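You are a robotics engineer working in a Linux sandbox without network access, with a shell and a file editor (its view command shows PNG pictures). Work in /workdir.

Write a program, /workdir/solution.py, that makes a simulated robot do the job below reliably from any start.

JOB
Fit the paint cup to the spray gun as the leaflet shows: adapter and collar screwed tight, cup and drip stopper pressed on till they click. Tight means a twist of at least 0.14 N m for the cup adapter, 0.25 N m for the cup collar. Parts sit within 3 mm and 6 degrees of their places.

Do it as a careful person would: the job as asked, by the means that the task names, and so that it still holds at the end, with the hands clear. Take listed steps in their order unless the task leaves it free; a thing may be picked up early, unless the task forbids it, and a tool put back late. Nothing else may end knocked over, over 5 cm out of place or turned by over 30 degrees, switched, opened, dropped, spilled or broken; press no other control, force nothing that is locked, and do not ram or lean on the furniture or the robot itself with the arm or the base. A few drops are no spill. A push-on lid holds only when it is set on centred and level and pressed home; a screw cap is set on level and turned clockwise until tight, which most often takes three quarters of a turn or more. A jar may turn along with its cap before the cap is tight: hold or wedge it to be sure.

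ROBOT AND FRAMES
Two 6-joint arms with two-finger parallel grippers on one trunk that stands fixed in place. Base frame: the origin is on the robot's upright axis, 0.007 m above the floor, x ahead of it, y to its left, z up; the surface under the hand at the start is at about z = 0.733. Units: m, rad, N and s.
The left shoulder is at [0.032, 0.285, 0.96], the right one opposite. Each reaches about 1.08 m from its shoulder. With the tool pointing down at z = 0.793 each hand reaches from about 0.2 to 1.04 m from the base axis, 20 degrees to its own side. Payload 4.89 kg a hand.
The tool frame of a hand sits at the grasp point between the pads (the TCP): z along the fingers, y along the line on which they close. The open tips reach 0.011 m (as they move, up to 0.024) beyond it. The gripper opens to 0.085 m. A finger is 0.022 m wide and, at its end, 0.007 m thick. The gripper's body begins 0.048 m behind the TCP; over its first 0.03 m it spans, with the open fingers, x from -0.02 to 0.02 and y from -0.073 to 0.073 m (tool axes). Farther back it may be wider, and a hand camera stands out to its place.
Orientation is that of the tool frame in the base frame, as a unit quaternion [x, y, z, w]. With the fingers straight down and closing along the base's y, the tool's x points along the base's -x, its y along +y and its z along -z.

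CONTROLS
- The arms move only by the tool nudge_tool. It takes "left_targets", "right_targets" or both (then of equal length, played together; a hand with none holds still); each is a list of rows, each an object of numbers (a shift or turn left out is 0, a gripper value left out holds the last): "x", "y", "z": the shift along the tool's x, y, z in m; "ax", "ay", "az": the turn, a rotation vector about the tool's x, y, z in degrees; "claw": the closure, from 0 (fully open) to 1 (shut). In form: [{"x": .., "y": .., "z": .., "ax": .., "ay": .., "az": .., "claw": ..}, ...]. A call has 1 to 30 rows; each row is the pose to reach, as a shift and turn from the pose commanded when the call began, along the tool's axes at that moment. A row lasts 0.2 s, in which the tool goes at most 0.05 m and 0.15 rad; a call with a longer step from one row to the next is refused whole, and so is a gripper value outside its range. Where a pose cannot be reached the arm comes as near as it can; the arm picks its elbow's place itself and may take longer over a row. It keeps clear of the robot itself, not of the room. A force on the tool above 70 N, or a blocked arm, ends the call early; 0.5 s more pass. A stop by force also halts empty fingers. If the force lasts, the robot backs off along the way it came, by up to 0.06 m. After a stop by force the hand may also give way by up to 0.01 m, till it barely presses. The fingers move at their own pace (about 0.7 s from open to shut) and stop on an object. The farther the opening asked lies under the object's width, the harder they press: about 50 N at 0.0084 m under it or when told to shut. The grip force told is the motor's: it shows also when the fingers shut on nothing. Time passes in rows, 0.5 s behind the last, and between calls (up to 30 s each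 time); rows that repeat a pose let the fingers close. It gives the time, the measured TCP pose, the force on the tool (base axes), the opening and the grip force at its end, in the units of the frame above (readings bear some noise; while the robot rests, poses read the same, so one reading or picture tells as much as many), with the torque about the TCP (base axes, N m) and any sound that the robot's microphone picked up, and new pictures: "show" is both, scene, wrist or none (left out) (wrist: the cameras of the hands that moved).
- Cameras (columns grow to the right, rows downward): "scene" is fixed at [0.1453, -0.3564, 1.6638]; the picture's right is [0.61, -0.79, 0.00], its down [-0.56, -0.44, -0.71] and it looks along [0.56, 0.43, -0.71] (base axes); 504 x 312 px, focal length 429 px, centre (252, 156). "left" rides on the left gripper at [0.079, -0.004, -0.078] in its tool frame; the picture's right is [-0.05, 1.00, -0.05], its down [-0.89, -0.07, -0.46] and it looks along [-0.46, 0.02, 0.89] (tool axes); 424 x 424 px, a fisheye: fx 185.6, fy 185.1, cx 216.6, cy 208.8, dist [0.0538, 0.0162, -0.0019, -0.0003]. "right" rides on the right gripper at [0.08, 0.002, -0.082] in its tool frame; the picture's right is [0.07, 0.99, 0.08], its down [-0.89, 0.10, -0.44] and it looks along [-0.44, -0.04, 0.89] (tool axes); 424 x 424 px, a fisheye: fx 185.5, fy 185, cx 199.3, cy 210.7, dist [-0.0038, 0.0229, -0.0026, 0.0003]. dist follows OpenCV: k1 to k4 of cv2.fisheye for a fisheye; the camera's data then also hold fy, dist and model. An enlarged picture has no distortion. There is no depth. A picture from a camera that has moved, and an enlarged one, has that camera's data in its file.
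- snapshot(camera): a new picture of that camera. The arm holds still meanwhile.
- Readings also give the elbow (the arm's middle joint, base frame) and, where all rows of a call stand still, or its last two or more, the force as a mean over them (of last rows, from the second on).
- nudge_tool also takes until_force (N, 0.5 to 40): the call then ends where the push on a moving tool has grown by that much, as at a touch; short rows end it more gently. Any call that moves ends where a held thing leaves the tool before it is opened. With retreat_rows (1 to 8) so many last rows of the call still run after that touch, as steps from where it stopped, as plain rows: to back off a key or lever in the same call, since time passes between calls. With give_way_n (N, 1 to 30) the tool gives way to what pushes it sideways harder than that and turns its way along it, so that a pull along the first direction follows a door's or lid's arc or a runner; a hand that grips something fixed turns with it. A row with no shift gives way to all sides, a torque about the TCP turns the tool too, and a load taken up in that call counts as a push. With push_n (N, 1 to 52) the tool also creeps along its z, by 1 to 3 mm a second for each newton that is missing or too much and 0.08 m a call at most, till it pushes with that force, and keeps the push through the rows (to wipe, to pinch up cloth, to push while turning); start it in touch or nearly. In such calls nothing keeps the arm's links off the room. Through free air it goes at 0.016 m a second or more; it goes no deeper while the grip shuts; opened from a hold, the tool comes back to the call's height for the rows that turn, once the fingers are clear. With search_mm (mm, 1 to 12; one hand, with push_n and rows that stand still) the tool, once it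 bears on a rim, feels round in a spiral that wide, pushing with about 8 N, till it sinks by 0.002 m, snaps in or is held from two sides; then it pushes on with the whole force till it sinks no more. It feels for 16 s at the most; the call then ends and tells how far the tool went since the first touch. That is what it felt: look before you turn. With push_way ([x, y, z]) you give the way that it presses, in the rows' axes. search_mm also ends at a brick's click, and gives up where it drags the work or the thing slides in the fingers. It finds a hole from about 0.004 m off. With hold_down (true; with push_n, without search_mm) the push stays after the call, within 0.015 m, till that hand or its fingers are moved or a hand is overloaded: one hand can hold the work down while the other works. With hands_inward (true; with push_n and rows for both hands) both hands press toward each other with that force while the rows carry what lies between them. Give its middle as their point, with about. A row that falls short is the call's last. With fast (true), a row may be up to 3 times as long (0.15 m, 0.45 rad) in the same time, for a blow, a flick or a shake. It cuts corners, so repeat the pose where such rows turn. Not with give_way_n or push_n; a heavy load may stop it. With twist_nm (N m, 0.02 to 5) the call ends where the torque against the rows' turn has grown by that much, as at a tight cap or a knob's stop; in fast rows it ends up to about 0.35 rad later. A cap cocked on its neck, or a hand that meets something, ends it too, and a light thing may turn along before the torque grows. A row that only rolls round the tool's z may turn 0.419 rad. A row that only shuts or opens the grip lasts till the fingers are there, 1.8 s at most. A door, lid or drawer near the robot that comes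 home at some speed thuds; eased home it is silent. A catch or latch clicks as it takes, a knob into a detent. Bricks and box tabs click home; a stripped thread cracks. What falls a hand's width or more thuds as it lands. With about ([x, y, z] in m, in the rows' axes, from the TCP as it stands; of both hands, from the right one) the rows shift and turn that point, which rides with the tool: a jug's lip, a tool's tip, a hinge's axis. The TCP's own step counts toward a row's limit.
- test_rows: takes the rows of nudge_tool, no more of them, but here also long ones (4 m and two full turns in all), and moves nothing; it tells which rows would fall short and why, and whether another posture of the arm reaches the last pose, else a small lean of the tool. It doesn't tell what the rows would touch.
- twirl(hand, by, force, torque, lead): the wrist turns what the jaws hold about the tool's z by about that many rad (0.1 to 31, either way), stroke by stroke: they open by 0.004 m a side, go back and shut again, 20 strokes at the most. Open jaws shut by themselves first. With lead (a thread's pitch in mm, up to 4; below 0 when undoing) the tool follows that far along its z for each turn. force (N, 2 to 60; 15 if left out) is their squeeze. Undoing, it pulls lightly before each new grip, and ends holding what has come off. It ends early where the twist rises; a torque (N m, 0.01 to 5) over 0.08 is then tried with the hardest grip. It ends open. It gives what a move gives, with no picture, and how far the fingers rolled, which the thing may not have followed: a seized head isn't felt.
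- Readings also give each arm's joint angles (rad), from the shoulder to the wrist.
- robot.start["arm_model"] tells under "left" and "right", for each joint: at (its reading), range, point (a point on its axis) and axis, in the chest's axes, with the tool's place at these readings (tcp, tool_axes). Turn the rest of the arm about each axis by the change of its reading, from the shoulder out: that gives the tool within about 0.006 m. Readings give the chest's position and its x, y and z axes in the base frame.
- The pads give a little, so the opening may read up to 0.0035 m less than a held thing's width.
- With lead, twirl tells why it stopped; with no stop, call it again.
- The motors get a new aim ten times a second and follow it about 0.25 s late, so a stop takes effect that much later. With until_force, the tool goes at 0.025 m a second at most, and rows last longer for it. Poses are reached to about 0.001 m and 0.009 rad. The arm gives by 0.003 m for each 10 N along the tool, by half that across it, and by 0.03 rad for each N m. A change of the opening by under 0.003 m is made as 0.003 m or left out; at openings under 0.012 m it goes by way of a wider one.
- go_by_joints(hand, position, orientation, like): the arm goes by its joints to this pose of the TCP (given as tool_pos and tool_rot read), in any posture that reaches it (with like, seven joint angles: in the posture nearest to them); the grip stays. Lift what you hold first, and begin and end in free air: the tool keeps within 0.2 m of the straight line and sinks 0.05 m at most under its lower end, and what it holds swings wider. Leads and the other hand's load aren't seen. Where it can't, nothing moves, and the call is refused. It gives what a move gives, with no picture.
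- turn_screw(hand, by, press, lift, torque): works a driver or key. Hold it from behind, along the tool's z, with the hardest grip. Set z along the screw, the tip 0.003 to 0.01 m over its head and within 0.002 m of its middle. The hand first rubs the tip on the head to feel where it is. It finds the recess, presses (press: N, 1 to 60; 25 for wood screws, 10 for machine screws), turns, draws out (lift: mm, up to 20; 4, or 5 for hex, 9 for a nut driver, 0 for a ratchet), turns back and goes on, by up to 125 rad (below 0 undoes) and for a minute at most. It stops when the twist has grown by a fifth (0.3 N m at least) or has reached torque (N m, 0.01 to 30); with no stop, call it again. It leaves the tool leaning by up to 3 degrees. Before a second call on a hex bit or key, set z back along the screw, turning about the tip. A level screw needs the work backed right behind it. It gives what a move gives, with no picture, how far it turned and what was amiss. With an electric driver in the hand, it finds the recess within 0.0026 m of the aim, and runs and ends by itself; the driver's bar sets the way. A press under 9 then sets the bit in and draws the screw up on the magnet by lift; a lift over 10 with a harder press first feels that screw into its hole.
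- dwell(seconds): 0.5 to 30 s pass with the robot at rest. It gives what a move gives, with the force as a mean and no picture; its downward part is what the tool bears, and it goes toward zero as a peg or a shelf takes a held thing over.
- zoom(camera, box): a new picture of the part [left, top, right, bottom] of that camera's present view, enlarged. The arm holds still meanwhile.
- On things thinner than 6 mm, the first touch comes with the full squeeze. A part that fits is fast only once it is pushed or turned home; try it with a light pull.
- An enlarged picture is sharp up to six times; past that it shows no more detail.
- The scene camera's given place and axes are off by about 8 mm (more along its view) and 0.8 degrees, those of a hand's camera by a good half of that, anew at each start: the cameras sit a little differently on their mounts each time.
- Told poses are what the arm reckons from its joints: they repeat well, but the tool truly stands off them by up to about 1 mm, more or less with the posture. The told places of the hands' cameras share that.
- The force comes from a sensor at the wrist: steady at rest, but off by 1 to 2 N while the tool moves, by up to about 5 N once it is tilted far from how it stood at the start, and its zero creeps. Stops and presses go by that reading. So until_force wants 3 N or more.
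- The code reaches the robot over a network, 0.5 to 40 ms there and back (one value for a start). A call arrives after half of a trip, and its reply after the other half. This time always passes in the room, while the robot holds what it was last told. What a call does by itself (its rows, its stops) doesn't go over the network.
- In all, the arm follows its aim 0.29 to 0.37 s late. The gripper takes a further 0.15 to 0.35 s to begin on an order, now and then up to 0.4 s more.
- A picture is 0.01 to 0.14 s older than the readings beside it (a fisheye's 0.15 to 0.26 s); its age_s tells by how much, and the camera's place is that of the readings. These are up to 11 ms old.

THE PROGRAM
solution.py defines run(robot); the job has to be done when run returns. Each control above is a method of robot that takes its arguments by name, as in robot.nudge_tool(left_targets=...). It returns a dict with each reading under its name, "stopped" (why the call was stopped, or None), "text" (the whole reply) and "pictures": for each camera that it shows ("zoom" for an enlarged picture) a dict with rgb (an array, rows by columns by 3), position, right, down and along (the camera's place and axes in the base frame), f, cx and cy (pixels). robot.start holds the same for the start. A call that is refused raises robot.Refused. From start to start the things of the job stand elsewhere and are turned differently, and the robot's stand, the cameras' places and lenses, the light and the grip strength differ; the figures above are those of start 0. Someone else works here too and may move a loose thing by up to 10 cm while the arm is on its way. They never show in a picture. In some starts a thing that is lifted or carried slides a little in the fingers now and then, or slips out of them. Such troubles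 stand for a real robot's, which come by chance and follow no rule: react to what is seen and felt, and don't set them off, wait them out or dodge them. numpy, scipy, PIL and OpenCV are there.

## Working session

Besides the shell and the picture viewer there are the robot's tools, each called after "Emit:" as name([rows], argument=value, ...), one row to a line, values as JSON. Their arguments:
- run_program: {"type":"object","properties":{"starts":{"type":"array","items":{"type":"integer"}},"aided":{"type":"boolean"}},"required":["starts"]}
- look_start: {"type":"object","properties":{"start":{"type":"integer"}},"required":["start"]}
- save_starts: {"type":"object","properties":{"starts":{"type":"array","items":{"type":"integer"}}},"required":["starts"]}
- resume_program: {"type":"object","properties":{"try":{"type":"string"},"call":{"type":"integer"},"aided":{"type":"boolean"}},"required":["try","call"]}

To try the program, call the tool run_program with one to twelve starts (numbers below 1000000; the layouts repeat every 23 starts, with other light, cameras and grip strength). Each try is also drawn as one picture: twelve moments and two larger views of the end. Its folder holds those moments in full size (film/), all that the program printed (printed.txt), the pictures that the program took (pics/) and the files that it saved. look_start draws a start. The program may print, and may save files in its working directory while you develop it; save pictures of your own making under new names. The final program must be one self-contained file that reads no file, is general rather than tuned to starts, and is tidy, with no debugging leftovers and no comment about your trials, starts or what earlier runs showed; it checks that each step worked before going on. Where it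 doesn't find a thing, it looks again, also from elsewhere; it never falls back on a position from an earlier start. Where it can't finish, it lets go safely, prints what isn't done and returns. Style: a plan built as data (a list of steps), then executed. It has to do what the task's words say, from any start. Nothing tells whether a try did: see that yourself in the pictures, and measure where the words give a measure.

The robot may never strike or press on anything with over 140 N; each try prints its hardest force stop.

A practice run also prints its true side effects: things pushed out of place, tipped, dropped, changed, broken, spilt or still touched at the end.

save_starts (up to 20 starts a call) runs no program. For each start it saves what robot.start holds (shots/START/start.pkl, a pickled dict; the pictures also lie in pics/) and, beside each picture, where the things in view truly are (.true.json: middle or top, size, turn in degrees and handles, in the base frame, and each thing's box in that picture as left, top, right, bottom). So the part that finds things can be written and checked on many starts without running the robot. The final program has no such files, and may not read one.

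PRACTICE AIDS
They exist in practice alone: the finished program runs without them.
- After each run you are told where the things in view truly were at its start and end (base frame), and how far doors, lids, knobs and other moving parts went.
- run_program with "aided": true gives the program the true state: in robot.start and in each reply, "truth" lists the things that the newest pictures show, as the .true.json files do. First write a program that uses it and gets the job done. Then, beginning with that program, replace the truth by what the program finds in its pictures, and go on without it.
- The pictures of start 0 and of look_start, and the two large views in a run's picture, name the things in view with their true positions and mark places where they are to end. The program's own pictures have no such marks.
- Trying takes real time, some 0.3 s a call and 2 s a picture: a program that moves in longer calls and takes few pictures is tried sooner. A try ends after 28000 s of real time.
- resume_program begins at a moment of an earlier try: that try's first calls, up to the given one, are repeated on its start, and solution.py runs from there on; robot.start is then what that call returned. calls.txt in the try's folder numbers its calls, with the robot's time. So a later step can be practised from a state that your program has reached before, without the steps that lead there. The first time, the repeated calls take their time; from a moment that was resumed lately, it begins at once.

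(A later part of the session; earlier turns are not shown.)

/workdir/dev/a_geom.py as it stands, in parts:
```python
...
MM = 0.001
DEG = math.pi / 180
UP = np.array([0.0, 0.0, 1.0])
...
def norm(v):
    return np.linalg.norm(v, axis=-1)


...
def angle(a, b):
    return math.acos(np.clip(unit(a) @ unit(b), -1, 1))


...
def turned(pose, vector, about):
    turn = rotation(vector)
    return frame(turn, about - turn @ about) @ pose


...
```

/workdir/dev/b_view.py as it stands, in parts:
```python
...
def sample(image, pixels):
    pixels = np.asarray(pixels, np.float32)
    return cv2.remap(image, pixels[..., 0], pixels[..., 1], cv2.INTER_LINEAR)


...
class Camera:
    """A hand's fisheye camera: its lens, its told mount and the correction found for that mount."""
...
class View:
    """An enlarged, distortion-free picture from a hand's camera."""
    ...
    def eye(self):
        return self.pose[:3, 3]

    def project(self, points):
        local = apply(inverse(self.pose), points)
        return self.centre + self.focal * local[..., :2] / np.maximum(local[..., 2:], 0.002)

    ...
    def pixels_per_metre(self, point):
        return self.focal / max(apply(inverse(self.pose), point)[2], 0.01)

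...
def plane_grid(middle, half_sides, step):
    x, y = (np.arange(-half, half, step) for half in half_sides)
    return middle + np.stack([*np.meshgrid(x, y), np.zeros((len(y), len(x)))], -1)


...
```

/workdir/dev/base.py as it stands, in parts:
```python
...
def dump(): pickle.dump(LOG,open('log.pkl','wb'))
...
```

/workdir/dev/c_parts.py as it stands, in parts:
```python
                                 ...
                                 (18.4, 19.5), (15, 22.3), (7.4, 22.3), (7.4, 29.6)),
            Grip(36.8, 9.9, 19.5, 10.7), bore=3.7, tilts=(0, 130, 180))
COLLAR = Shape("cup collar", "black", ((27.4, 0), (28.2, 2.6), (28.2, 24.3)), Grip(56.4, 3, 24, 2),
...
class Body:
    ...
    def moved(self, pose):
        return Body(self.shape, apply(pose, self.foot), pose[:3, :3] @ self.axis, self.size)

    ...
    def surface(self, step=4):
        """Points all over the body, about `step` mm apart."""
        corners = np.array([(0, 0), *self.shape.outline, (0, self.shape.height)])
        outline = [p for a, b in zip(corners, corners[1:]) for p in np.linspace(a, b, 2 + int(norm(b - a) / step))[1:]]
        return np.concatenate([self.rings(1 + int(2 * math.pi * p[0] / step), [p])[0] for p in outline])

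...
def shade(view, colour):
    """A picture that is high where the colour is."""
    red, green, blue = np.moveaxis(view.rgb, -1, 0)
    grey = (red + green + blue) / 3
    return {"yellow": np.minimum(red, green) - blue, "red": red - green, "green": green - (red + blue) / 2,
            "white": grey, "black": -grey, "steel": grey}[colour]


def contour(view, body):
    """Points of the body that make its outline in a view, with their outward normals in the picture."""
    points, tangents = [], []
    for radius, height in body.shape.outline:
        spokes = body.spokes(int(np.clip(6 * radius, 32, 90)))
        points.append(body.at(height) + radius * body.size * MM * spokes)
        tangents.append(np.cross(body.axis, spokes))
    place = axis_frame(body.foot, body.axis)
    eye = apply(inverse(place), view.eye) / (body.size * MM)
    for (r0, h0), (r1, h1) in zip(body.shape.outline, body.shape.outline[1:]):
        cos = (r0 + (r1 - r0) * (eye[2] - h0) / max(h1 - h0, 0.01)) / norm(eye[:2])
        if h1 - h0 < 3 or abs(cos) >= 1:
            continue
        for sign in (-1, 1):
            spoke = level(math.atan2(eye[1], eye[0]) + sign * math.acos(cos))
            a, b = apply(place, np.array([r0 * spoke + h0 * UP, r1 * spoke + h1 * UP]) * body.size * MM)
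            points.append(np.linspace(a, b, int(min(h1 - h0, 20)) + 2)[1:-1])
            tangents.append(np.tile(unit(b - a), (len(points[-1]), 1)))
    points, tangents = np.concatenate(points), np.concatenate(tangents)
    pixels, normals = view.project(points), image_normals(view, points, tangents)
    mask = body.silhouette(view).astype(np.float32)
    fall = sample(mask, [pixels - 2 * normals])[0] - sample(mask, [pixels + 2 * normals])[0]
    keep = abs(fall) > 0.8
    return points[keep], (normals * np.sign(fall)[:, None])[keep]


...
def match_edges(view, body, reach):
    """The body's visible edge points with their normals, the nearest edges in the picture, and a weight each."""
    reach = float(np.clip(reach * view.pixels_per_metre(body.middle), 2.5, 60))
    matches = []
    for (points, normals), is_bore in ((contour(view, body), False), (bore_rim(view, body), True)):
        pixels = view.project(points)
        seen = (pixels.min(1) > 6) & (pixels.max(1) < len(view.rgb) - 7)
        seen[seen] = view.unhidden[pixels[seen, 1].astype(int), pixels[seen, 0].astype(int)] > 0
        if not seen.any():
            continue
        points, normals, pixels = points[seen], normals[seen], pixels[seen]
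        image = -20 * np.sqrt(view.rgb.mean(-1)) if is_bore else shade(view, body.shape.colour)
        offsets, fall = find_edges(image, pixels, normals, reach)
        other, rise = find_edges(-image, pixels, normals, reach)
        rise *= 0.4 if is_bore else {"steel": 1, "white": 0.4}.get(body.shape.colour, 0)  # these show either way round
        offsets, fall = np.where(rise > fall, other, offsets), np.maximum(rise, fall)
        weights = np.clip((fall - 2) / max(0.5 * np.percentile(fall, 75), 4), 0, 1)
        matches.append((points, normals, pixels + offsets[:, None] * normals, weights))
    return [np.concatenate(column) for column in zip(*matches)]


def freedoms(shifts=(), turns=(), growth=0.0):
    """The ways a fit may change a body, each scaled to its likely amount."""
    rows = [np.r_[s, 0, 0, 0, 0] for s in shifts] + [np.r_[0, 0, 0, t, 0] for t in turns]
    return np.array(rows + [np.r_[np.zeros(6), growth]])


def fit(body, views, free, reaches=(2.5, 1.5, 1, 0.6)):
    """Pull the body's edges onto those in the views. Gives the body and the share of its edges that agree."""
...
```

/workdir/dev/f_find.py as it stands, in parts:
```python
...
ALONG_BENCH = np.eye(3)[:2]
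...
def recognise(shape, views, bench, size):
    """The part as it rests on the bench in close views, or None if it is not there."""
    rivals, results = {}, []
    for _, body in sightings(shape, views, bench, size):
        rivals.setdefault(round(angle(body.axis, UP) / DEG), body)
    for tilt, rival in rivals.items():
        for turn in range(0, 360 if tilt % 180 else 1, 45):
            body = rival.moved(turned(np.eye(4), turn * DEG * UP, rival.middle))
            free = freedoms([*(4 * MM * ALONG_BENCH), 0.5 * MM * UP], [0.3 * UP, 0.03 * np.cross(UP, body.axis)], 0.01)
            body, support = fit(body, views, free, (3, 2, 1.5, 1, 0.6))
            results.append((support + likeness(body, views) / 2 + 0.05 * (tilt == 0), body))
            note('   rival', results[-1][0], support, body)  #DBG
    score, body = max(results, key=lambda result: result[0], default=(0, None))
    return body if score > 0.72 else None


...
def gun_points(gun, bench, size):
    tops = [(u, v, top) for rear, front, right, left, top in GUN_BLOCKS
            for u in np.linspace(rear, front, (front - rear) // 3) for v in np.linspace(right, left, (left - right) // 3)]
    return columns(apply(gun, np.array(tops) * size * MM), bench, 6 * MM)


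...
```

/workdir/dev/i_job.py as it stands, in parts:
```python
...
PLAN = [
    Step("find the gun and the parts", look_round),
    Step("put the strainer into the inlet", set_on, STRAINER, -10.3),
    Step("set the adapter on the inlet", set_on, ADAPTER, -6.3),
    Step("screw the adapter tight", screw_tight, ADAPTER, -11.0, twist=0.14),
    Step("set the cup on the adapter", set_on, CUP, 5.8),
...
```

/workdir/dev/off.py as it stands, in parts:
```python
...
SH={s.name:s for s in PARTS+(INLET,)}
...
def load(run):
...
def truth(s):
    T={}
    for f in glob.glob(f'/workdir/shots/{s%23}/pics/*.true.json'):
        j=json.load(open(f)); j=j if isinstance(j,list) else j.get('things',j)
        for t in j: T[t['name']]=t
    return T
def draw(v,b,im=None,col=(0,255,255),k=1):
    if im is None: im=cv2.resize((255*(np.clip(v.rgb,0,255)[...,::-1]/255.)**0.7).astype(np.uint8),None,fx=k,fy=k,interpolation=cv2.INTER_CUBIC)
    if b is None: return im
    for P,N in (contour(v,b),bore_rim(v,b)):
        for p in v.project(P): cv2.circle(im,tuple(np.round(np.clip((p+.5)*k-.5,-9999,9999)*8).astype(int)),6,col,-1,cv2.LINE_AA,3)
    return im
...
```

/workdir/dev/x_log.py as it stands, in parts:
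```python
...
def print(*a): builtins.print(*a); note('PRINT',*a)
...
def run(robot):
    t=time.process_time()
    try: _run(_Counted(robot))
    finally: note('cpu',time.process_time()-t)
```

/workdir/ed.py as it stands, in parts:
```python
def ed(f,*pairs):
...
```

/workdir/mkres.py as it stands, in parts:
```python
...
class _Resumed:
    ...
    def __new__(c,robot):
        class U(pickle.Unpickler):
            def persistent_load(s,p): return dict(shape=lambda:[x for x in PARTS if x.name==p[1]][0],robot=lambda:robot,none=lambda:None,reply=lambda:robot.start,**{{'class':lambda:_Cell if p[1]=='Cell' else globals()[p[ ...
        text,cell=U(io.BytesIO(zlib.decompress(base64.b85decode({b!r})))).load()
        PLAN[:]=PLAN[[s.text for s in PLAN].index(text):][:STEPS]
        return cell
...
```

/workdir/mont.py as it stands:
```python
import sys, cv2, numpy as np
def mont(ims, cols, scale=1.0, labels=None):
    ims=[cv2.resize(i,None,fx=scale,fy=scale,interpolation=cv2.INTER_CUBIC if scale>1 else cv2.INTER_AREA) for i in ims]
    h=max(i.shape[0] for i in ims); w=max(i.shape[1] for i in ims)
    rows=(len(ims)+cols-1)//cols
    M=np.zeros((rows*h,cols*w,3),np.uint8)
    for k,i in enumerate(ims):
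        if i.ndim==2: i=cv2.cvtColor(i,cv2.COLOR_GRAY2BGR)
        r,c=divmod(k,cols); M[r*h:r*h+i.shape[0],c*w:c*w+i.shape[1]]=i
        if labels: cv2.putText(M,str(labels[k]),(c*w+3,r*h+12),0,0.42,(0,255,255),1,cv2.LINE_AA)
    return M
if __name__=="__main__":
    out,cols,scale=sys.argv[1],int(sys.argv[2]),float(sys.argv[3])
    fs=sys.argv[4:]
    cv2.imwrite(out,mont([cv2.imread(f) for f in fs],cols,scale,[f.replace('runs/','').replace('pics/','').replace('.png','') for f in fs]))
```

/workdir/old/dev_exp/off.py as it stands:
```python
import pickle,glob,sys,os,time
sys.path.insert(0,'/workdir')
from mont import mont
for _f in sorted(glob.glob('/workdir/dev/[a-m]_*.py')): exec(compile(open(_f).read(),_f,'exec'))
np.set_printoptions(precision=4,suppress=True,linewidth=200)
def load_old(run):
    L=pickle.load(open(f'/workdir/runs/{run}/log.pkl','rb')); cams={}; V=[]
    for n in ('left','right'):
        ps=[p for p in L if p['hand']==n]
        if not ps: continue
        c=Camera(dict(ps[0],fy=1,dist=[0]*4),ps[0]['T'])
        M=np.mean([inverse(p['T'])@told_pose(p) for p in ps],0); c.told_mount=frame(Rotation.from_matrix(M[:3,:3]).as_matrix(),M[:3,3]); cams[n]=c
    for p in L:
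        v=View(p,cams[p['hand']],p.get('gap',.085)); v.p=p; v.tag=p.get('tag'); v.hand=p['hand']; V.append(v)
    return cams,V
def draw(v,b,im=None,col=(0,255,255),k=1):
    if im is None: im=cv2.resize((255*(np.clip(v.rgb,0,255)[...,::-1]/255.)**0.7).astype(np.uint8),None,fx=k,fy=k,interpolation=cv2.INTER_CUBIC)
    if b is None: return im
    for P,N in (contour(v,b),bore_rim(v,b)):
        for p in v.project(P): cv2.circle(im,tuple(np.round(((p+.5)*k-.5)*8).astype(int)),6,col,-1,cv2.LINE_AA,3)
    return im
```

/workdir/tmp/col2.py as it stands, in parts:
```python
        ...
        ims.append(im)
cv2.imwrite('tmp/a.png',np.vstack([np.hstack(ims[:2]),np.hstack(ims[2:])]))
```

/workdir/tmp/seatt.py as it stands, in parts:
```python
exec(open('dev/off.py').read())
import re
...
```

```bash
cd /workdir && cat >> dev/off.py <<'E'
def state(run,call=None):
    if call is None: call=max(int(f.split('state')[-1][:-4]) for f in glob.glob(f'/workdir/runs/{run}/state*.pkl'))
    s=int(run.split('start')[1]); f=f'/workdir/shots/{s}/start.pkl'
    start=pickle.load(open(f if os.path.exists(f) else '/workdir/shots/0/start.pkl','rb'))
    class U(pickle.Unpickler):
        def persistent_load(s,p): return dict(shape=lambda:SH[p[1]],robot=lambda:None,none=lambda:None,reply=lambda:start,**{'class':lambda:globals()[p[1]]})[p[0]]()
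    text,cell=U(open(f'/workdir/runs/{run}/state{call}.pkl','rb')).load()
    return [st for st in PLAN if st.text==text][0],cell
def topview(cell,extra=(),k=700):
    im=np.full((int(.8*k),int(1.4*k),3),235,np.uint8)
    px=lambda p:(int((0.7+cell.middle-p[1])*k),int((1.3-p[0])*k))
    for p in cell.clutter[np.argsort(cell.clutter[:,2])]: cv2.circle(im,px(p),3,(160,160,160) if p[2]<cell.bench+.06 else (90,90,90),-1)
    for p in cell.gun_points[np.argsort(cell.gun_points[:,2])]: cv2.circle(im,px(p),1,(255,200-int((p[2]-cell.bench)*1400),100),-1)
    C=dict(yellow=(0,200,230),steel=(130,60,130),white=(200,150,200),green=(0,160,0),black=(0,0,0),red=(0,0,220))
    for b in [*cell.loose.values(),*cell.fitted.values()]:
        for p in b.surface(): cv2.circle(im,px(p),1,C[b.shape.colour],-1)
    for p in extra: cv2.circle(im,px(p),2,(0,120,255),-1)
    return im
E
cat > tmp/tv.py <<'E'
exec(open('dev/off.py').read())
ims=[]
for a in sys.argv[1:]:
    r=a.split(':'); st,cell=state(r[0],int(r[1]) if len(r)>1 else None); im=topview(cell,k=500); cv2.putText(im,a+' '+st.text,(5,15),0,.45,(0,0,255)); ims.append(im)
while len(ims)%2: ims.append(ims[0]*0)
cv2.imwrite('tmp/a.png',np.vstack([np.hstack(ims[i:i+2]) for i in range(0,len(ims),2)]))
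E
python tmp/tv.py 030_start17 030_start16 030_start10 030_start15 030_start19 030_start11
```

```text
(no output)
```

View /workdir/tmp/a.png

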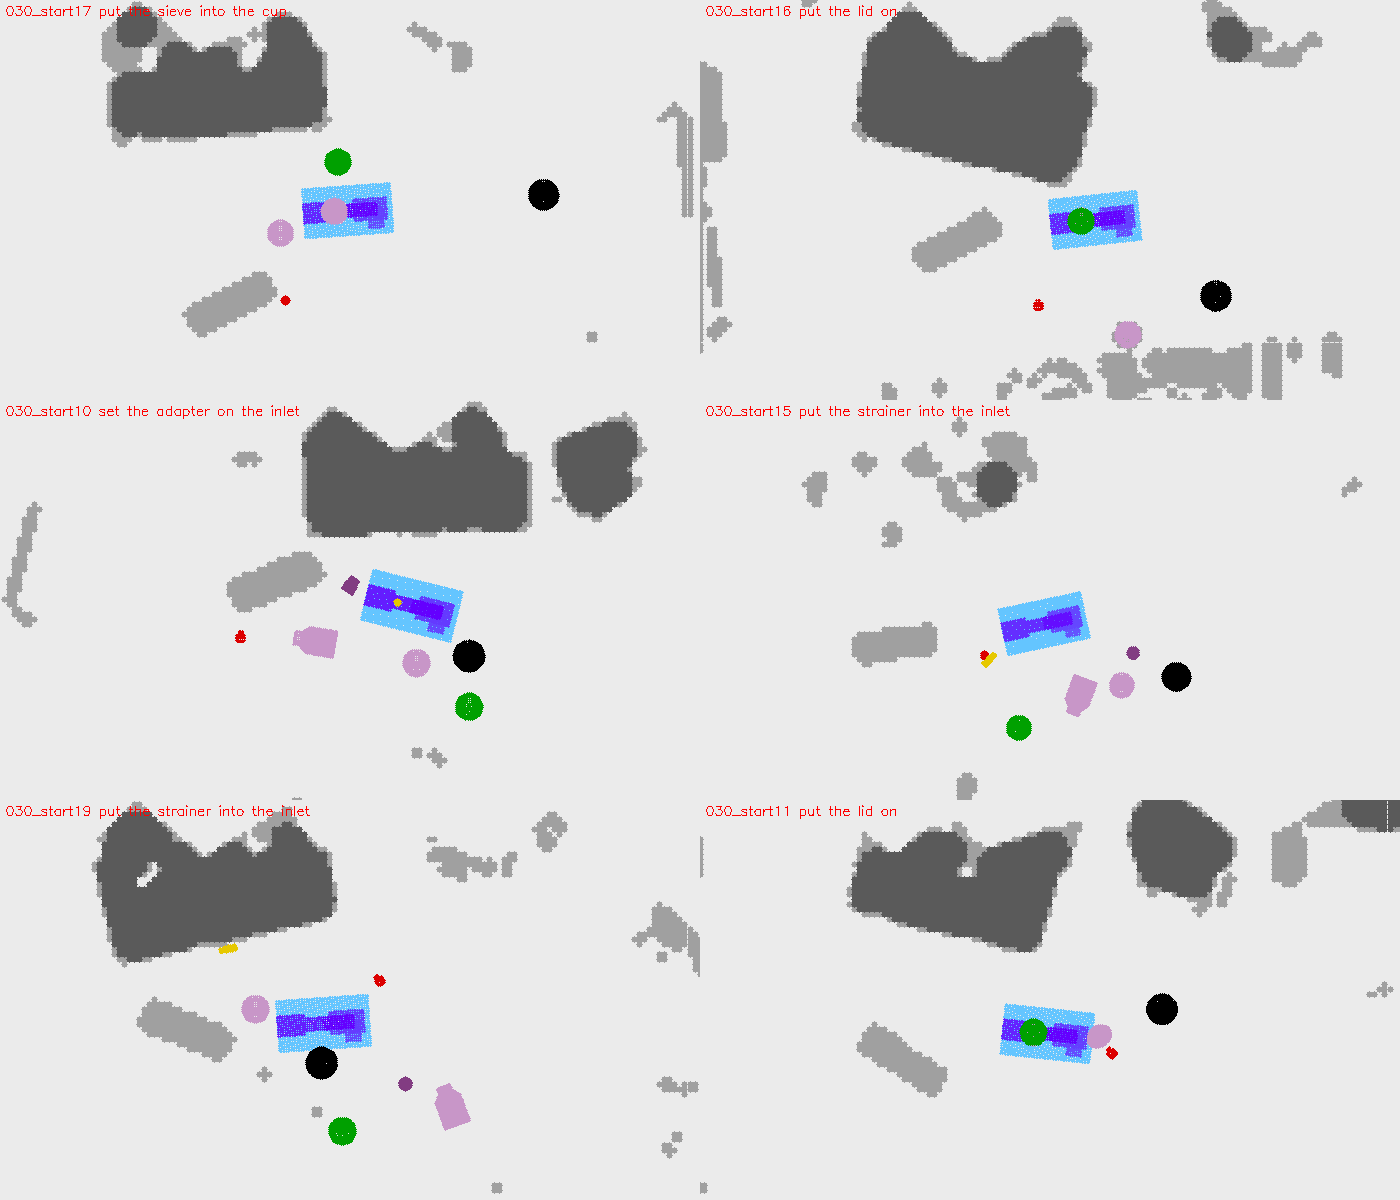

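```bash
cd /workdir && ls runs/030_start17 | head -30; ls runs/030_start17/film | head -20; python - <<'E'
exec(open('dev/off.py').read())
for k,t in truth(17).items(): print(k,t.get('centre'),t.get('size'),t.get('yaw'),t.get('tilt'))
E
cat vw.py
```

```text
calls.txt
film
film.png
log.txt
pics
printed.txt
solution.py
state0.pkl
state118.pkl
state140.pkl
state237.pkl
state245.pkl
state273.pkl
state283.pkl
state289.pkl
state293.pkl
state297.pkl
state302.pkl
state306.pkl
state310.pkl
state70.pkl
state84.pkl
views.pkl
00_0s.png
01_31s.png
02_60s.png
03_90s.png
04_115s.png
05_144s.png
06_206s.png
07_260s.png
08_324s.png
09_405s.png
10_504s.png
11_608s.png
inlet strainer [0.685, 0.047, 0.755] [0.011, 0.011, 0.031] 7.0 0
cup sieve [0.976, 0.071, 0.751] [0.049, 0.049, 0.023] 11.0 0
cup lid [0.834, 0.186, 0.755] [0.049, 0.049, 0.03] 132.0 0
cup adapter [0.74, 0.384, 0.753] [0.023, 0.023, 0.027] -100.0 0
paint cup [0.748, -0.163, 0.764] [0.049, 0.049, 0.077] -72.0 90
cup collar [0.913, -0.338, 0.752] [0.057, 0.057, 0.025] -41.0 0
cup holder [0.693, 0.287, 0.748] [0.171, 0.05, 0.016] -64.0 0
# vw.py run:n,n,n run:n ... [cols] [scale] -> tmp/a.png with the last fit drawn on each view
exec(open('/workdir/dev/off.py').read())
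ims=[];lab=[]; opt=[a for a in sys.argv[1:] if ':' not in a]
for a in sys.argv[1:]:
    if ':' not in a: continue
    run,ns=a.split(':'); cams,V,F=load(run)
    for n in ns.split(','):
        raw=n.endswith('r'); n=int(n.rstrip('r')); v=V[n]; fs=[f for f in F if n in f['views']]; im=draw(v,None)
        if fs and not raw:
            f=max(fs,key=lambda f:f['support']); draw(v,unplain(f['after']),im)
        ims.append(im); lab.append(f'{run} {n} {v.tag} '+(f"{f['support']:.2f}" if fs and not raw else ''))
cv2.imwrite('/workdir/tmp/a.png',mont(ims,int(opt[0]) if opt else 4,float(opt[1]) if len(opt)>1 else 0.9,lab))
```

```bash
cd /workdir && python - <<'E'
exec(open('dev/off.py').read())
cams,V,F=load('030_start17')
ims=[draw(v,None) for v in V if v.tag=='survey']
a=cv2.imread('runs/030_start17/film/11_608s.png'); print(a.shape, ims[0].shape)
b=cv2.imread('runs/030_start19/film/'+sorted(os.listdir('runs/030_start19/film'))[-1])
top=np.hstack([cv2.resize(x,(700,433)) for x in (a,b)])
bot=np.hstack([cv2.resize(ims[i],(466,466)) for i in (1,3,7)]); bot=np.pad(bot,((0,0),(0,2),(0,0)))
cv2.imwrite('tmp/a.png',np.vstack([top,bot]))
for s in range(19):
    T=truth(s); print(s,[(k,t['centre'] if 'centre' in t else t.get('top'),t['size']) for k,t in T.items() if k not in SH and k!='cup holder'])
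E
```

```text
(400, 640, 3) (424, 424, 3)
0 []
1 []
2 []
3 []
4 []
5 []
6 []
7 []
8 []
9 []
10 []
11 []
12 []
13 []
14 []
15 []
16 []
17 []
18 []
```

View /workdir/tmp/a.png

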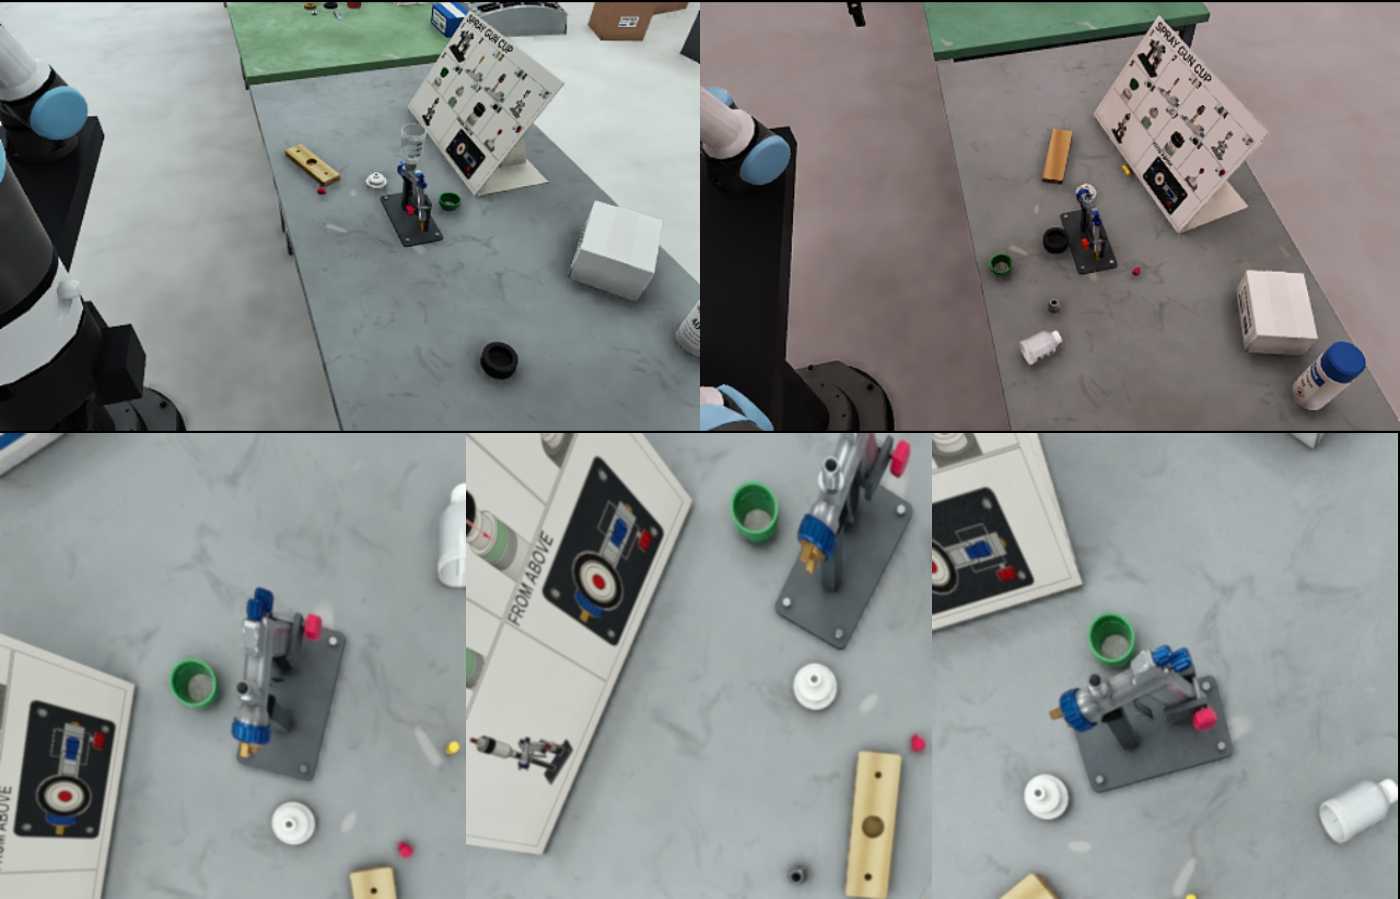

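```bash
cd /workdir && sed -n '/c233 v54 STEP/,/c300 v86 located/p' runs/030_start11/log.txt | grep -E 'candidate|loose|located|rival (0\.[5-9]|1)' | cut -c1-190 | head -30; echo; grep -E ' v5[5-9] | v6[01] ' runs/030_start13/log.txt | grep -vE 'rival 0\.[0-6]|rival -' | cut -c1-170 | head -40; python vw.py 030_start11:55,56,85,86 030_start13:55,56,57,59 4 0.8
```

```text
 387.3 c240 v56    rival 0.5657 0.2708 <cup [707.8 326.6 759.9] ax [0.948 0.318 0.015] x1.042>
 394.2 c244 v58    candidate 0.6034 <cup [707.9 326.7 760.6] ax [0.94  0.342 0.   ] x1.039> (true [-1.6 -0.1 -0.6] tilt 90/90)
 401.0 c248 v60    rival 0.6307 0.3291 <cup [707.1 326.5 760.3] ax [0.942 0.335 0.001] x1.037>
 441.9 c277 v76    candidate 0.5768 <cup [707.2 328.  760.6] ax [0.94  0.342 0.   ] x1.039> (true [-0.8 -1.3 -0.6] tilt 90/90)
 441.9 c277 v76    candidate 0.4377 <cup [ 764.9 -393.2  813.3] ax [ 0.  0. -1.] x1.039> (true [-21.9 733.2 -14.2] tilt 90/180)
 441.9 c277 v76    candidate 0.3579 <cup [1071.2  -38.4  760.6] ax [-1.  0.  0.] x1.039> (true [-289.2  378.4   -0.6] tilt 90/90)
 441.9 c277 v76    candidate 0.8476 <sieve [ 626.5 -208.4  735.2] ax [0. 0. 1.] x1.039> (true [0.5 0.4 0.2] tilt 0/0)
 441.9 c277 v76    candidate 0.8181 <lid [ 766.1 -401.3  735.2] ax [0. 0. 1.] x1.039> (true [-0.1 -0.7 -0.6] tilt 0/0)
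 441.9 c277 v76    candidate 0.4798 <lid [1129.6  -74.6  766. ] ax [ 0.  0. -1.] x1.039> (true [-363.6 -327.4   -0.6] tilt 0/180)
 441.9 c277 v76    candidate 0.4122 <lid [764.5 344.7 766. ] ax [ 0.  0. -1.] x1.039> (true [   1.5 -746.7   -0.6] tilt 0/180)
 441.9 c277 v76    candidate 0.8833 <collar [ 881.7 -299.2  760.5] ax [ 0.  0. -1.] x1.039> (true [ 1.3 -0.8  0.2] tilt 0/180)
 441.9 c277 v76    candidate 0.2381 <collar [708.2 691.  764.5] ax [-0.94   0.342  0.   ] x1.039> (true [ 186.7 -995.3  -16.5] tilt 0/90)
 441.9 c277 v76    candidate 0.2343 <collar [470.9  93.9 764.5] ax [ 0.174 -0.985  0.   ] x1.039> (true [ 409.9 -381.5  -16.5] tilt 0/90)
 441.9 c277 v76    candidate 0.8197 <stopper [ 793.3 -199.9  754.8] ax [ 0.  0. -1.] x1.039> 
 441.9 c277 v76 loose <cup [707.2 328.  760.6] ax [0.94  0.342 0.   ] x1.039> <sieve [ 626.5 -208.4  735.2] ax [0. 0. 1.] x1.039> <lid [ 766.1 -401.3  735.2] ax [0. 0. 1.] x1.039> <collar [ 
 441.9 c277 v76    candidate 0.6566 <cup [707.2 328.  760.6] ax [0.94  0.342 0.   ] x1.039> (true [-0.8 -1.3 -0.6] tilt 90/90)
 441.9 c277 v76    candidate 0.3711 <cup [766.5 348.4 813.3] ax [ 0.  0. -1.] x1.039> (true [-23.5  -8.4 -14.2] tilt 90/180)
 441.9 c277 v76    candidate 0.3363 <cup [1076.   253.8  760.6] ax [0.766 0.643 0.   ] x1.039> (true [-362.9   61.1   -0.6] tilt 90/90)
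 458.8 c282 v78    rival 0.5657 0.2687 <cup [707.8 326.5 759.8] ax [0.948 0.317 0.015] x1.040>
 465.9 c286 v80    rival 0.6118 0.3287 <cup [709.5 327.  760.4] ax [ 0.928  0.374 -0.008] x1.036>
 498.6 c300 v86    rival 0.7513 0.4461 <cup [706.9 326.  760.2] ax [ 0.93   0.368 -0.004] x1.026>
 498.6 c300 v86 located <cup [706.9 326.  760.2] ax [ 0.93   0.368 -0.004] x1.026> (true [ 0.3 -0.2 -0. ] tilt 90/90)

 371.8 c240 v56    rival 0.7353 0.4391 <cup [954.3  17.9 757.2] ax [-0.912 -0.411 -0.012] x0.944>
 371.8 c240 v56 located <cup [954.3  17.9 757.2] ax [-0.912 -0.411 -0.012] x0.944> (true [-16.   -7.4  -0.8] tilt 90/91)
 371.8 c240 v56   seat [  84.2554  138.009  -140.7259] 90.67 (true [  68.3  130.7 -141.5] tilt 90/0)
 371.8 c240 v56 carry 0.668 right pick (h 204 lean -26 roll 0) place (h 330 lean 65 roll -0) seat <cup [-39.6   0.   31. ] ax [ 0.906 -0.    -0.423] x0.944>
 374.9 c242 v57   there 0.4385 [0.1966 0.1195 0.    ] (true [-16.2  -7.5  -0.8] tilt 90/91)
 377.8 c244 v58   there 0.4224 [0.0315 0.1769 0.    ] (true [-16.2  -7.7  -0.8] tilt 90/91)
 388.9 c249 v59   load 0.4712 [ 0.7388 -0.417  -6.8916] 0.3428 0.3061 prior (true [-1.5  1.1 16.7] tilt 179/0) seen (true [-2.1  1.4 23.6] tilt 179/1)
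 395.0 c253 v60   load 0.4854 [ 0.2751 -0.1436 -0.0912] 0.4972 0.4854 prior (true [-2.   0.7 24.2] tilt 180/0) seen (true [-2.   0.7 24.3] tilt 180/0)
 401.1 c257 v61   load 0.4854 [ 0.3417 -0.1847 -0.0974] 0.6461 0.4854 prior (true [-2.2  1.5 24.1] tilt 180/0) seen (true [-2.2  1.5 24.2] tilt 180/0)
 407.1 c260 v61 PRINT Setback: the paint cup does not go into its seat
```

View /workdir/tmp/a.png

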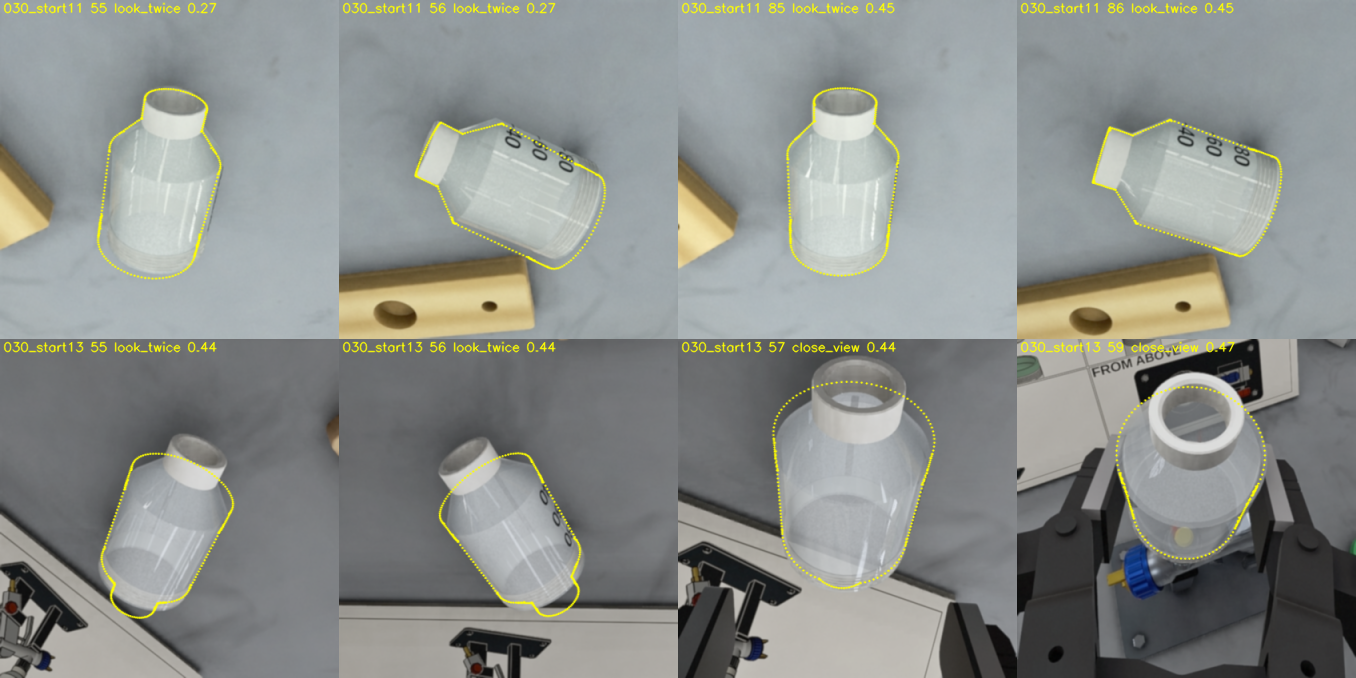

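```bash
cd /workdir && cat tmp/rec.py; cat ed.py; nproc; free -g | head -2; python vw.py 030_start7:89,90,92,93,94,119,120,122 030_start2:59,60,62,63,64,65,67,68 8 0.41;  sed -n '/c127 v60 carry/,/c163 v65/p' runs/030_start2/log.txt | cut -c1-170 | head -24
```

```text
exec(open('dev/off.py').read())
log=[]
def note(*a): log.append(a)
R={}
for d in sorted(glob.glob(f'runs/{sys.argv[1]}_start*')):
    cams,V,F=load(d[5:]); done=set()
    for f in F:
        v=V[f['views'][0]]; b=unplain(f['before'])
        if v.tag!='examine' or v.number in done or (len(sys.argv)>2 and not any(n in b.shape.name for n in sys.argv[2:])): continue
        done.add(v.number); log.clear(); r=recognise(b.shape,[V[n] for n in f['views']],bench_of(d[5:]),b.size)
        t=(v.truth or {}).get(b.shape.name); log.sort(key=lambda a:-a[1])
        if not log: continue
        there=t and norm(np.array(t['centre'])-log[0][3].middle)<.01
        second=max([a[1] for a in log if angle(a[3].axis,log[0][3].axis)>.3],default=0)
        R.setdefault((b.shape.name,'+' if there else '-' if t else '?'),[]).append(f'{log[0][1]*100:.0f}/{second*100:.0f}'+(f"/{(t['centre'][2]-log[0][3].middle[2])/MM:.1f}"+('!' if abs(t['tilt']-angle(log[0][3].axis,UP)/DEG)>10 else '') if there else ''))
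for k,r in sorted(R.items()): print(*k,*r)
def ed(f,*pairs):
    f='/workdir/dev/'+f; s=open(f).read()
    for a,b in zip(pairs[::2],pairs[1::2]):
        if isinstance(a,tuple):
            i=s.index(a[0]); j=s.index(a[1],i) if a[1] else len(s); s=s[:i]+b+s[j:]
        else:
            assert s.count(a)==1,(f,s.count(a),a); s=s.replace(a,b)
    open(f,'w').write(s)
2
               total        used        free      shared  buff/cache   available
Mem:               3           0           3           0           0           3
 212.8 c127 v60 carry 0.8775 left pick (h 0 lean 15 roll -0) place (h 135 lean -75 roll -0) seat <adapter [13.4  0.  20.3] ax [-0.966 -0.    -0.259] x0.991>
 228.6 c132 v61   there 0.3431 [ 0.043  -0.1872  0.    ] (true [-0.2  0.9 -0.5] tilt 90/90)
 231.4 c134 v62   there 0.5122 [-0.3136  0.1669  0.    ] (true [ 0.1  0.7 -0.5] tilt 90/90)
 243.2 c139 v63   load 0.3629 [ 1.4443 -1.4199 -2.4905] 0.1336 0.2157 prior (true [-2.3  3.6 -6. ] tilt 1/0) seen (true [-3.8  5.  -3.5] tilt 1/0)
 246.8 c142 v63   touch True [ 0.4837 -0.5839 30.7864]
 246.8 c142 v63   at [ 0.4837 -0.5839 30.7864] proud 30.79
 249.9 c143 v63   ! the left tool went since the first touch: [0.0006, -0.0012, -0.012]
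 249.9 c143 v63   ! stopped in row 2 (left hand): it sank and bears again, or is held from two sides; the commanded pose is now the measured one
 249.9 c143 v63     searched stopped in row 2 (left hand): it sank and bears again, or is held from two sides; the commanded pose is now the measured one [ 1.09 -0.02  2.
 249.9 c143 v63   at [ 1.3898 -1.7401 18.7284] proud 18.73
 253.6 c144 v63   ! the left tool went since the first touch: [0.0006, -0.0003, -0.0131]
 253.6 c144 v63   ! stopped in row 2 (left hand): it sank and bears again, or is held from two sides; the commanded pose is now the measured one
 253.6 c144 v63     searched stopped in row 2 (left hand): it sank and bears again, or is held from two sides; the commanded pose is now the measured one [0.09 0.51 2.41]
 253.6 c144 v63   at [ 2.4707 -2.4609  5.1313] proud 5.131
 270.8 c145 v63   ! the left tool went since the first touch: [-0.0003, -0.0003, -0.0006]
 270.8 c145 v63     searched None [-0.67  1.54  4.92]
 270.8 c145 v63   at [ 2.7463 -2.4968  5.0016] proud 5.002
 273.2 c147 v63     trimmed [ 0.9406  0.0746 -1.2462] [-0.0074  0.0118 -0.0019]
 273.2 c148 v64   load 0.379 [ 2.6874 -2.4967 -1.2275] 0.6341 0.2308 prior (true [-2.7  3.7 -6.1] tilt 1/1) seen (true [-5.3  6.1 -4.9] tilt 1/0)
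 277.2 c151 v64   touch True [ 0.593  -0.1537 19.4413]
 277.2 c151 v64   at [ 0.593  -0.1537 19.4413] proud 19.44
 282.3 c152 v64   ! the left tool went since the first touch: [0.0017, 0.0005, -0.0062]
 282.3 c152 v64   ! stopped in row 2 (left hand): it sank and bears again, or is held from two sides; the commanded pose is now the measured one
 282.3 c152 v64     searched stopped in row 2 (left hand): it sank and bears again, or is held from two sides; the commanded pose is now the measured one [ 0.63 -2.78  7.
```

View /workdir/tmp/a.png

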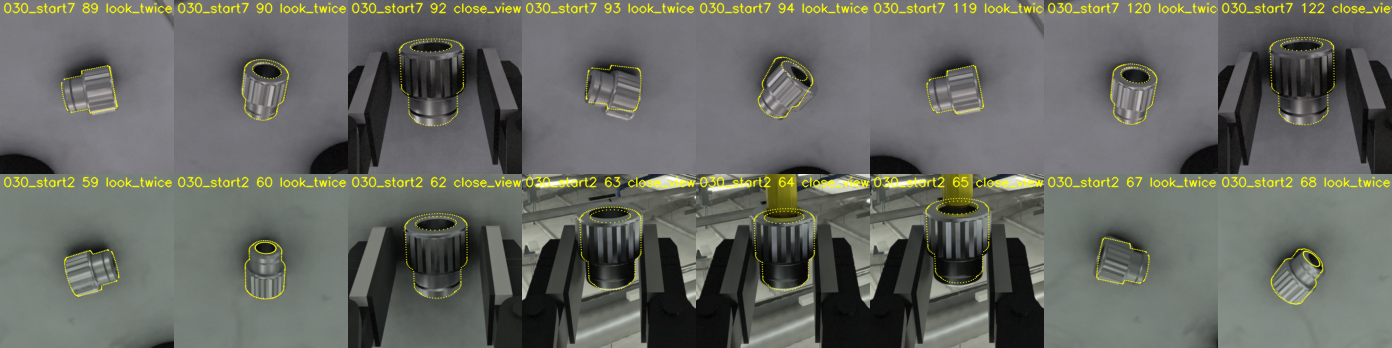

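```bash
cd /workdir && cat > tmp/mkrec.py <<'E'
# collect the examine pairs with truth into one compact data set
exec(open('dev/off.py').read())
for R in sys.argv[1:]:
  out=[]
  for d in sorted(glob.glob(f'runs/{R}_start*')):
    f=open(d+'/views.pkl','rb'); raw=[]; F=[]
    while True:
        try: x=pickle.load(f)
        except Exception: break
        (raw if x['kind']=='view' else F).append(x)
    done=set(); size=[float(l.split()[4]) for l in open(d+'/log.txt') if ' size ' in l][0]; z=[float(l.split()[6]) for l in open(d+'/log.txt') if ' size ' in l][0]
    for x in F:
        n=x['views']
        if len(n)!=2 or n[0] in done or raw[n[0]]['tag'] not in('examine','look_twice') or x['before'][1][2]>z+.1: continue
        done.add(n[0]); out.append(dict(run=d[5:],n=n,views=[raw[i] for i in n],name=x['before'][0],size=size,bench=z))
  pickle.dump(out,open(f'tmp/pairs{R}.pkl','wb')); print(R,len(out))
E
python tmp/mkrec.py 027 030
cat > tmp/rec.py <<'E'
exec(open('dev/off.py').read())
log=[]
def note(*a): log.append(a)
def mkview(d):
    c=Camera.__new__(Camera); c.__dict__.update(d['camera']); v=View(d['picture'],c,d['gap'],norm(d['point']-d['picture']['position'])); v.truth=d.get('truth'); v.point=d['point']; return v
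if __name__=='__main__':
  R={}; T={}
  for run in sys.argv[1].split(','):
   for e in pickle.load(open(f'tmp/pairs{run}.pkl','rb')):
    if len(sys.argv)>2 and not any(n in e['name'].split()[1] for n in sys.argv[2:]): continue
    V=[mkview(d) for d in e['views']]; log.clear(); t0=time.time(); r=recognise(SH[e['name']],V,e['bench'],e['size']); T.setdefault(e['name'],[]).append(time.time()-t0)
    t=(V[0].truth or {}).get(e['name']); log.sort(key=lambda a:-a[1]); ident=f"[{e['run'][:3]}_{e['run'][9:]}:{e['n'][0]}]"
    there=t and norm(np.array(t['centre'])-V[0].point)<.02
    key=(e['name'].split()[1],'+' if there else '-' if t else '?')
    if not log:
        if there: R.setdefault(key,[]).append('none'+ident)
        continue
    b=log[0][3]; second=max([a[1] for a in log if angle(a[3].axis,b.axis)>.3],default=0)
    err=norm(np.array(t['centre'])-b.middle) if t else 0
    if t and not there and err<.003: key=(key[0],'+edge')
    bad=there and (err>.003 or abs(t['tilt']-angle(b.axis,UP)/DEG)>10)
    R.setdefault(key,[]).append(f'{log[0][1]*100:.0f}/{second*100:.0f}'+(f'!{err/MM:.0f}' if bad else '')+(ident if bad or (there and log[0][1]<.85) or (key[1]=='-' and log[0][1]>.6) else ''))
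  for k,r in sorted(R.items()): print(*k,*r)
  print({k:round(np.mean(v),1) for k,v in T.items()})
E
python - <<'E'
from ed import ed
ed('c_parts.py','tilts=(0, 130, 180)','tilts=(0, 137, 180)',
'''def contour(view, body):''','''EITHER_WAY = {"steel": 1, "white": 0.4}  # how much an edge counts that runs against the colour's usual contrast


def contour(view, body):''',
'''{"steel": 1, "white": 0.4}.get(body.shape.colour, 0)  # these show either way round''','EITHER_WAY.get(body.shape.colour, 0)',
'def freedoms(','''def scan(bodies, views, shifts):
    """Each body moved by the shift that lays most of its outline on edges, the best first."""
    colour, scores = bodies[0].shape.colour, np.zeros((len(bodies), len(shifts)))
    for view in views:
        step = max(1.5, 0.7 * MM * view.pixels_per_metre(bodies[0].middle))
        image = cv2.GaussianBlur(shade(view, colour), (0, 0), step / 2)
        for body, score in zip(bodies, scores):
            points, normals = contour(view, body)
            if len(points):
                inner, outer = view.project(points + shifts[:, None]) + np.array([[-normals], [normals]]) * step
                fall = (sample(image, inner) - sample(image, outer)) * sample(view.unhidden, outer)
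                score += np.tanh(np.maximum(fall, -EITHER_WAY.get(colour, 0) * fall) / 12).mean(1)
    return [replace(bodies[i], foot=bodies[i].foot + shifts[scores[i].argmax()]) for i in np.argsort(-scores.max(1))]


def freedoms(''')
ed('f_find.py',('    for tilt, rival in rivals.items():','            results.append((support + likeness'),
'''    for tilt, rival in rivals.items():
        turns = np.arange(0, 2 * math.pi, 3 * MM / rival.extent) if tilt % 180 else [0]
        bodies = [rival.moved(turned(np.eye(4), turn * UP, rival.middle)) for turn in turns]
        bodies = scan(bodies, views, plane_grid(0, [4 * MM + rival.extent / 4] * 2, 1.2 * MM).reshape(-1, 3))
        for body in bodies[:3] + [body for body in bodies if body.axis @ bodies[0].axis < 0.8][:2]:
            free = freedoms([*(4 * MM * ALONG_BENCH), 0.5 * MM * UP], [0.3 * UP, 0.03 * np.cross(UP, body.axis)], 0.01)
            body, support = fit(body, views, free, (2, 1.5, 1, 0.6))
''')
E
python tmp/rec.py 027,030
```

```text
027 154
030 174
adapter + 118/59 103/58 80/64[027_12:62] 108/66 107/60 112/67 117/62 117/72 118/62 116/59 104/60 99/57 92/61 120/68 110/58 105/62 95/75 99/65 100/72 108/61 80/66[030_7:89] 82/71[030_7:93] 81/69[030_7:97] 72/67[030_7:119] 107/68
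adapter - 30/30 36/36 42/33 52/46 41/41 41/41 60/53 35/34 35/31 21/21 42/38 37/34 40/34 35/33 27/24 26/24 37/24 24/23 23/22 35/31 47/36 31/29 41/37 25/22 77/54[027_10:155] 41/38 25/17 23/17 42/39 43/38 38/33 38/19 23/20 22/21 42/38 43/38 21/21 40/36 42/41 32/24 40/33 42/40 22/20 20/20 43/32 24/21 20/19 22/19 30/27 42/32 26/24 33/31 26/20 70/49[027_10:280] 39/33 33/24 17/17 33/26 26/18 28/23 35/34 31/30 14/13 39/37 39/32 32/23 37/36 34/34 35/35 45/35 38/37 35/35 37/35 37/32 31/30 43/42 37/35 26/25 47/41 20/20 38/37 31/31 42/38 31/26 40/40 16/15 41/38 41/35 45/44 35/31 50/42 34/33 39/36 50/47 39/32 35/33 37/33 34/30 20/16 38/36
adapter ? 109/73 117/76 62/52 110/68 86/68 81/69 95/70 89/74 88/68
collar + 130/101 132/103 129/99 133/91 113/103 127/99 129/88 120/100 123/103 132/98 107/102 131/99 128/108 119/102 115/112 130/100
cup + 130/55 135/72 112/49 136/50 124/74 136/48 139/75 132/51 126/71 95/52 100/53 92/50 82/47[030_11:85] 112/47 122/88 128/51 138/71 135/51 135/48 121/88 116/48 114/57 137/52 118/63 119/66 129/56 137/69
cup +edge 100/51 80/29 129/73
cup - 47/28 35/34 64/51[030_11:81] 75/61[030_13:71] 29/27
cup ? 48/30 35/33 5/0 30/29 48/30 33/24 48/29 38/35 48/26 25/18 48/29 36/31 48/28 40/30
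lid + 145/66 143/55 140/53 139/52 138/54 141/53 141/54 120/58 130/50 119/71 123/80 129/76 118/73 109/76 127/67 141/54 130/53 139/49 142/53 142/51 142/55 142/68 140/51 141/54 114/52 138/58 112/67 104/54 132/74 122/53 129/57 141/53
lid - 17/16 1/1 27/25 8/6 1/0 29/27 21/20 16/16 20/15 23/8 17/14 5/0 33/31 16/13 5/0 35/33 13/9 5/0 5/0 37/27 15/15 18/11 28/21 24/23 5/0 22/20 52/44
sieve + 134/58 134/57 131/61 123/56 132/69 121/58 132/59 135/55 134/55 122/54 129/56 109/56 120/68 133/59 128/61 129/65 129/63 118/58 128/61 134/54 118/52 133/57
stopper + 133/89 129/72 133/70 124/73 107/71 126/71 129/72 134/72 129/88
strainer + 144/86 149/78 149/77 140/71 136/72 138/70 124/64 143/78 142/78 141/80 144/80 148/84 146/86 133/78 127/79 136/86 116/76 126/81 131/82 141/77 108/78 148/76 87/63!3[030_17:50] 131/75 144/75 133/70 104/72 131/63 149/81
strainer ? 105/73 116/73 133/81 146/80 131/78 107/75 130/81 134/77 125/81 135/76
{'inlet strainer': np.float64(0.5), 'cup adapter': np.float64(0.7), 'paint cup': np.float64(2.1), 'cup sieve': np.float64(0.8), 'cup lid': np.float64(0.9), 'cup collar': np.float64(0.9), 'drip stopper': np.float64(0.4)}
```

```bash
cd /workdir && cat > tmp/recv.py <<'E'
__name__='x'; exec(open('tmp/rec.py').read())
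ims=[];lab=[]; P={}
for a in sys.argv[1:]:
    r,n=a.split(':'); run,s=r.split('_')
    if run not in P: P={run:pickle.load(open(f'tmp/pairs{run}.pkl','rb'))}
    e=[e for e in P[run] if e['run']==f'{run}_start{s}' and e['n'][0]==int(n)][0]
    V=[mkview(d) for d in e['views']]; log.clear(); recognise(SH[e['name']],V,e['bench'],e['size']); log.sort(key=lambda a:-a[1]); b=log[0][3]
    for v in V:
        im=draw(v,b,k=2); c=(v.project(b.middle)*2).astype(int); h=int(min(424,2.8*b.extent*v.pixels_per_metre(b.middle))); c=np.clip(c,h,848-h)
        ims.append(cv2.resize(im[c[1]-h:c[1]+h,c[0]-h:c[0]+h],(424,424))); lab.append(f'{a} {log[0][1]:.2f} {log[0][2]:.2f}')
cv2.imwrite('tmp/a.png',mont(ims,4,.8,lab))
E
python tmp/recv.py 027_12:62 027_10:155 030_7:89 030_7:119 030_13:71 030_11:85
```

```text
(no output)
```

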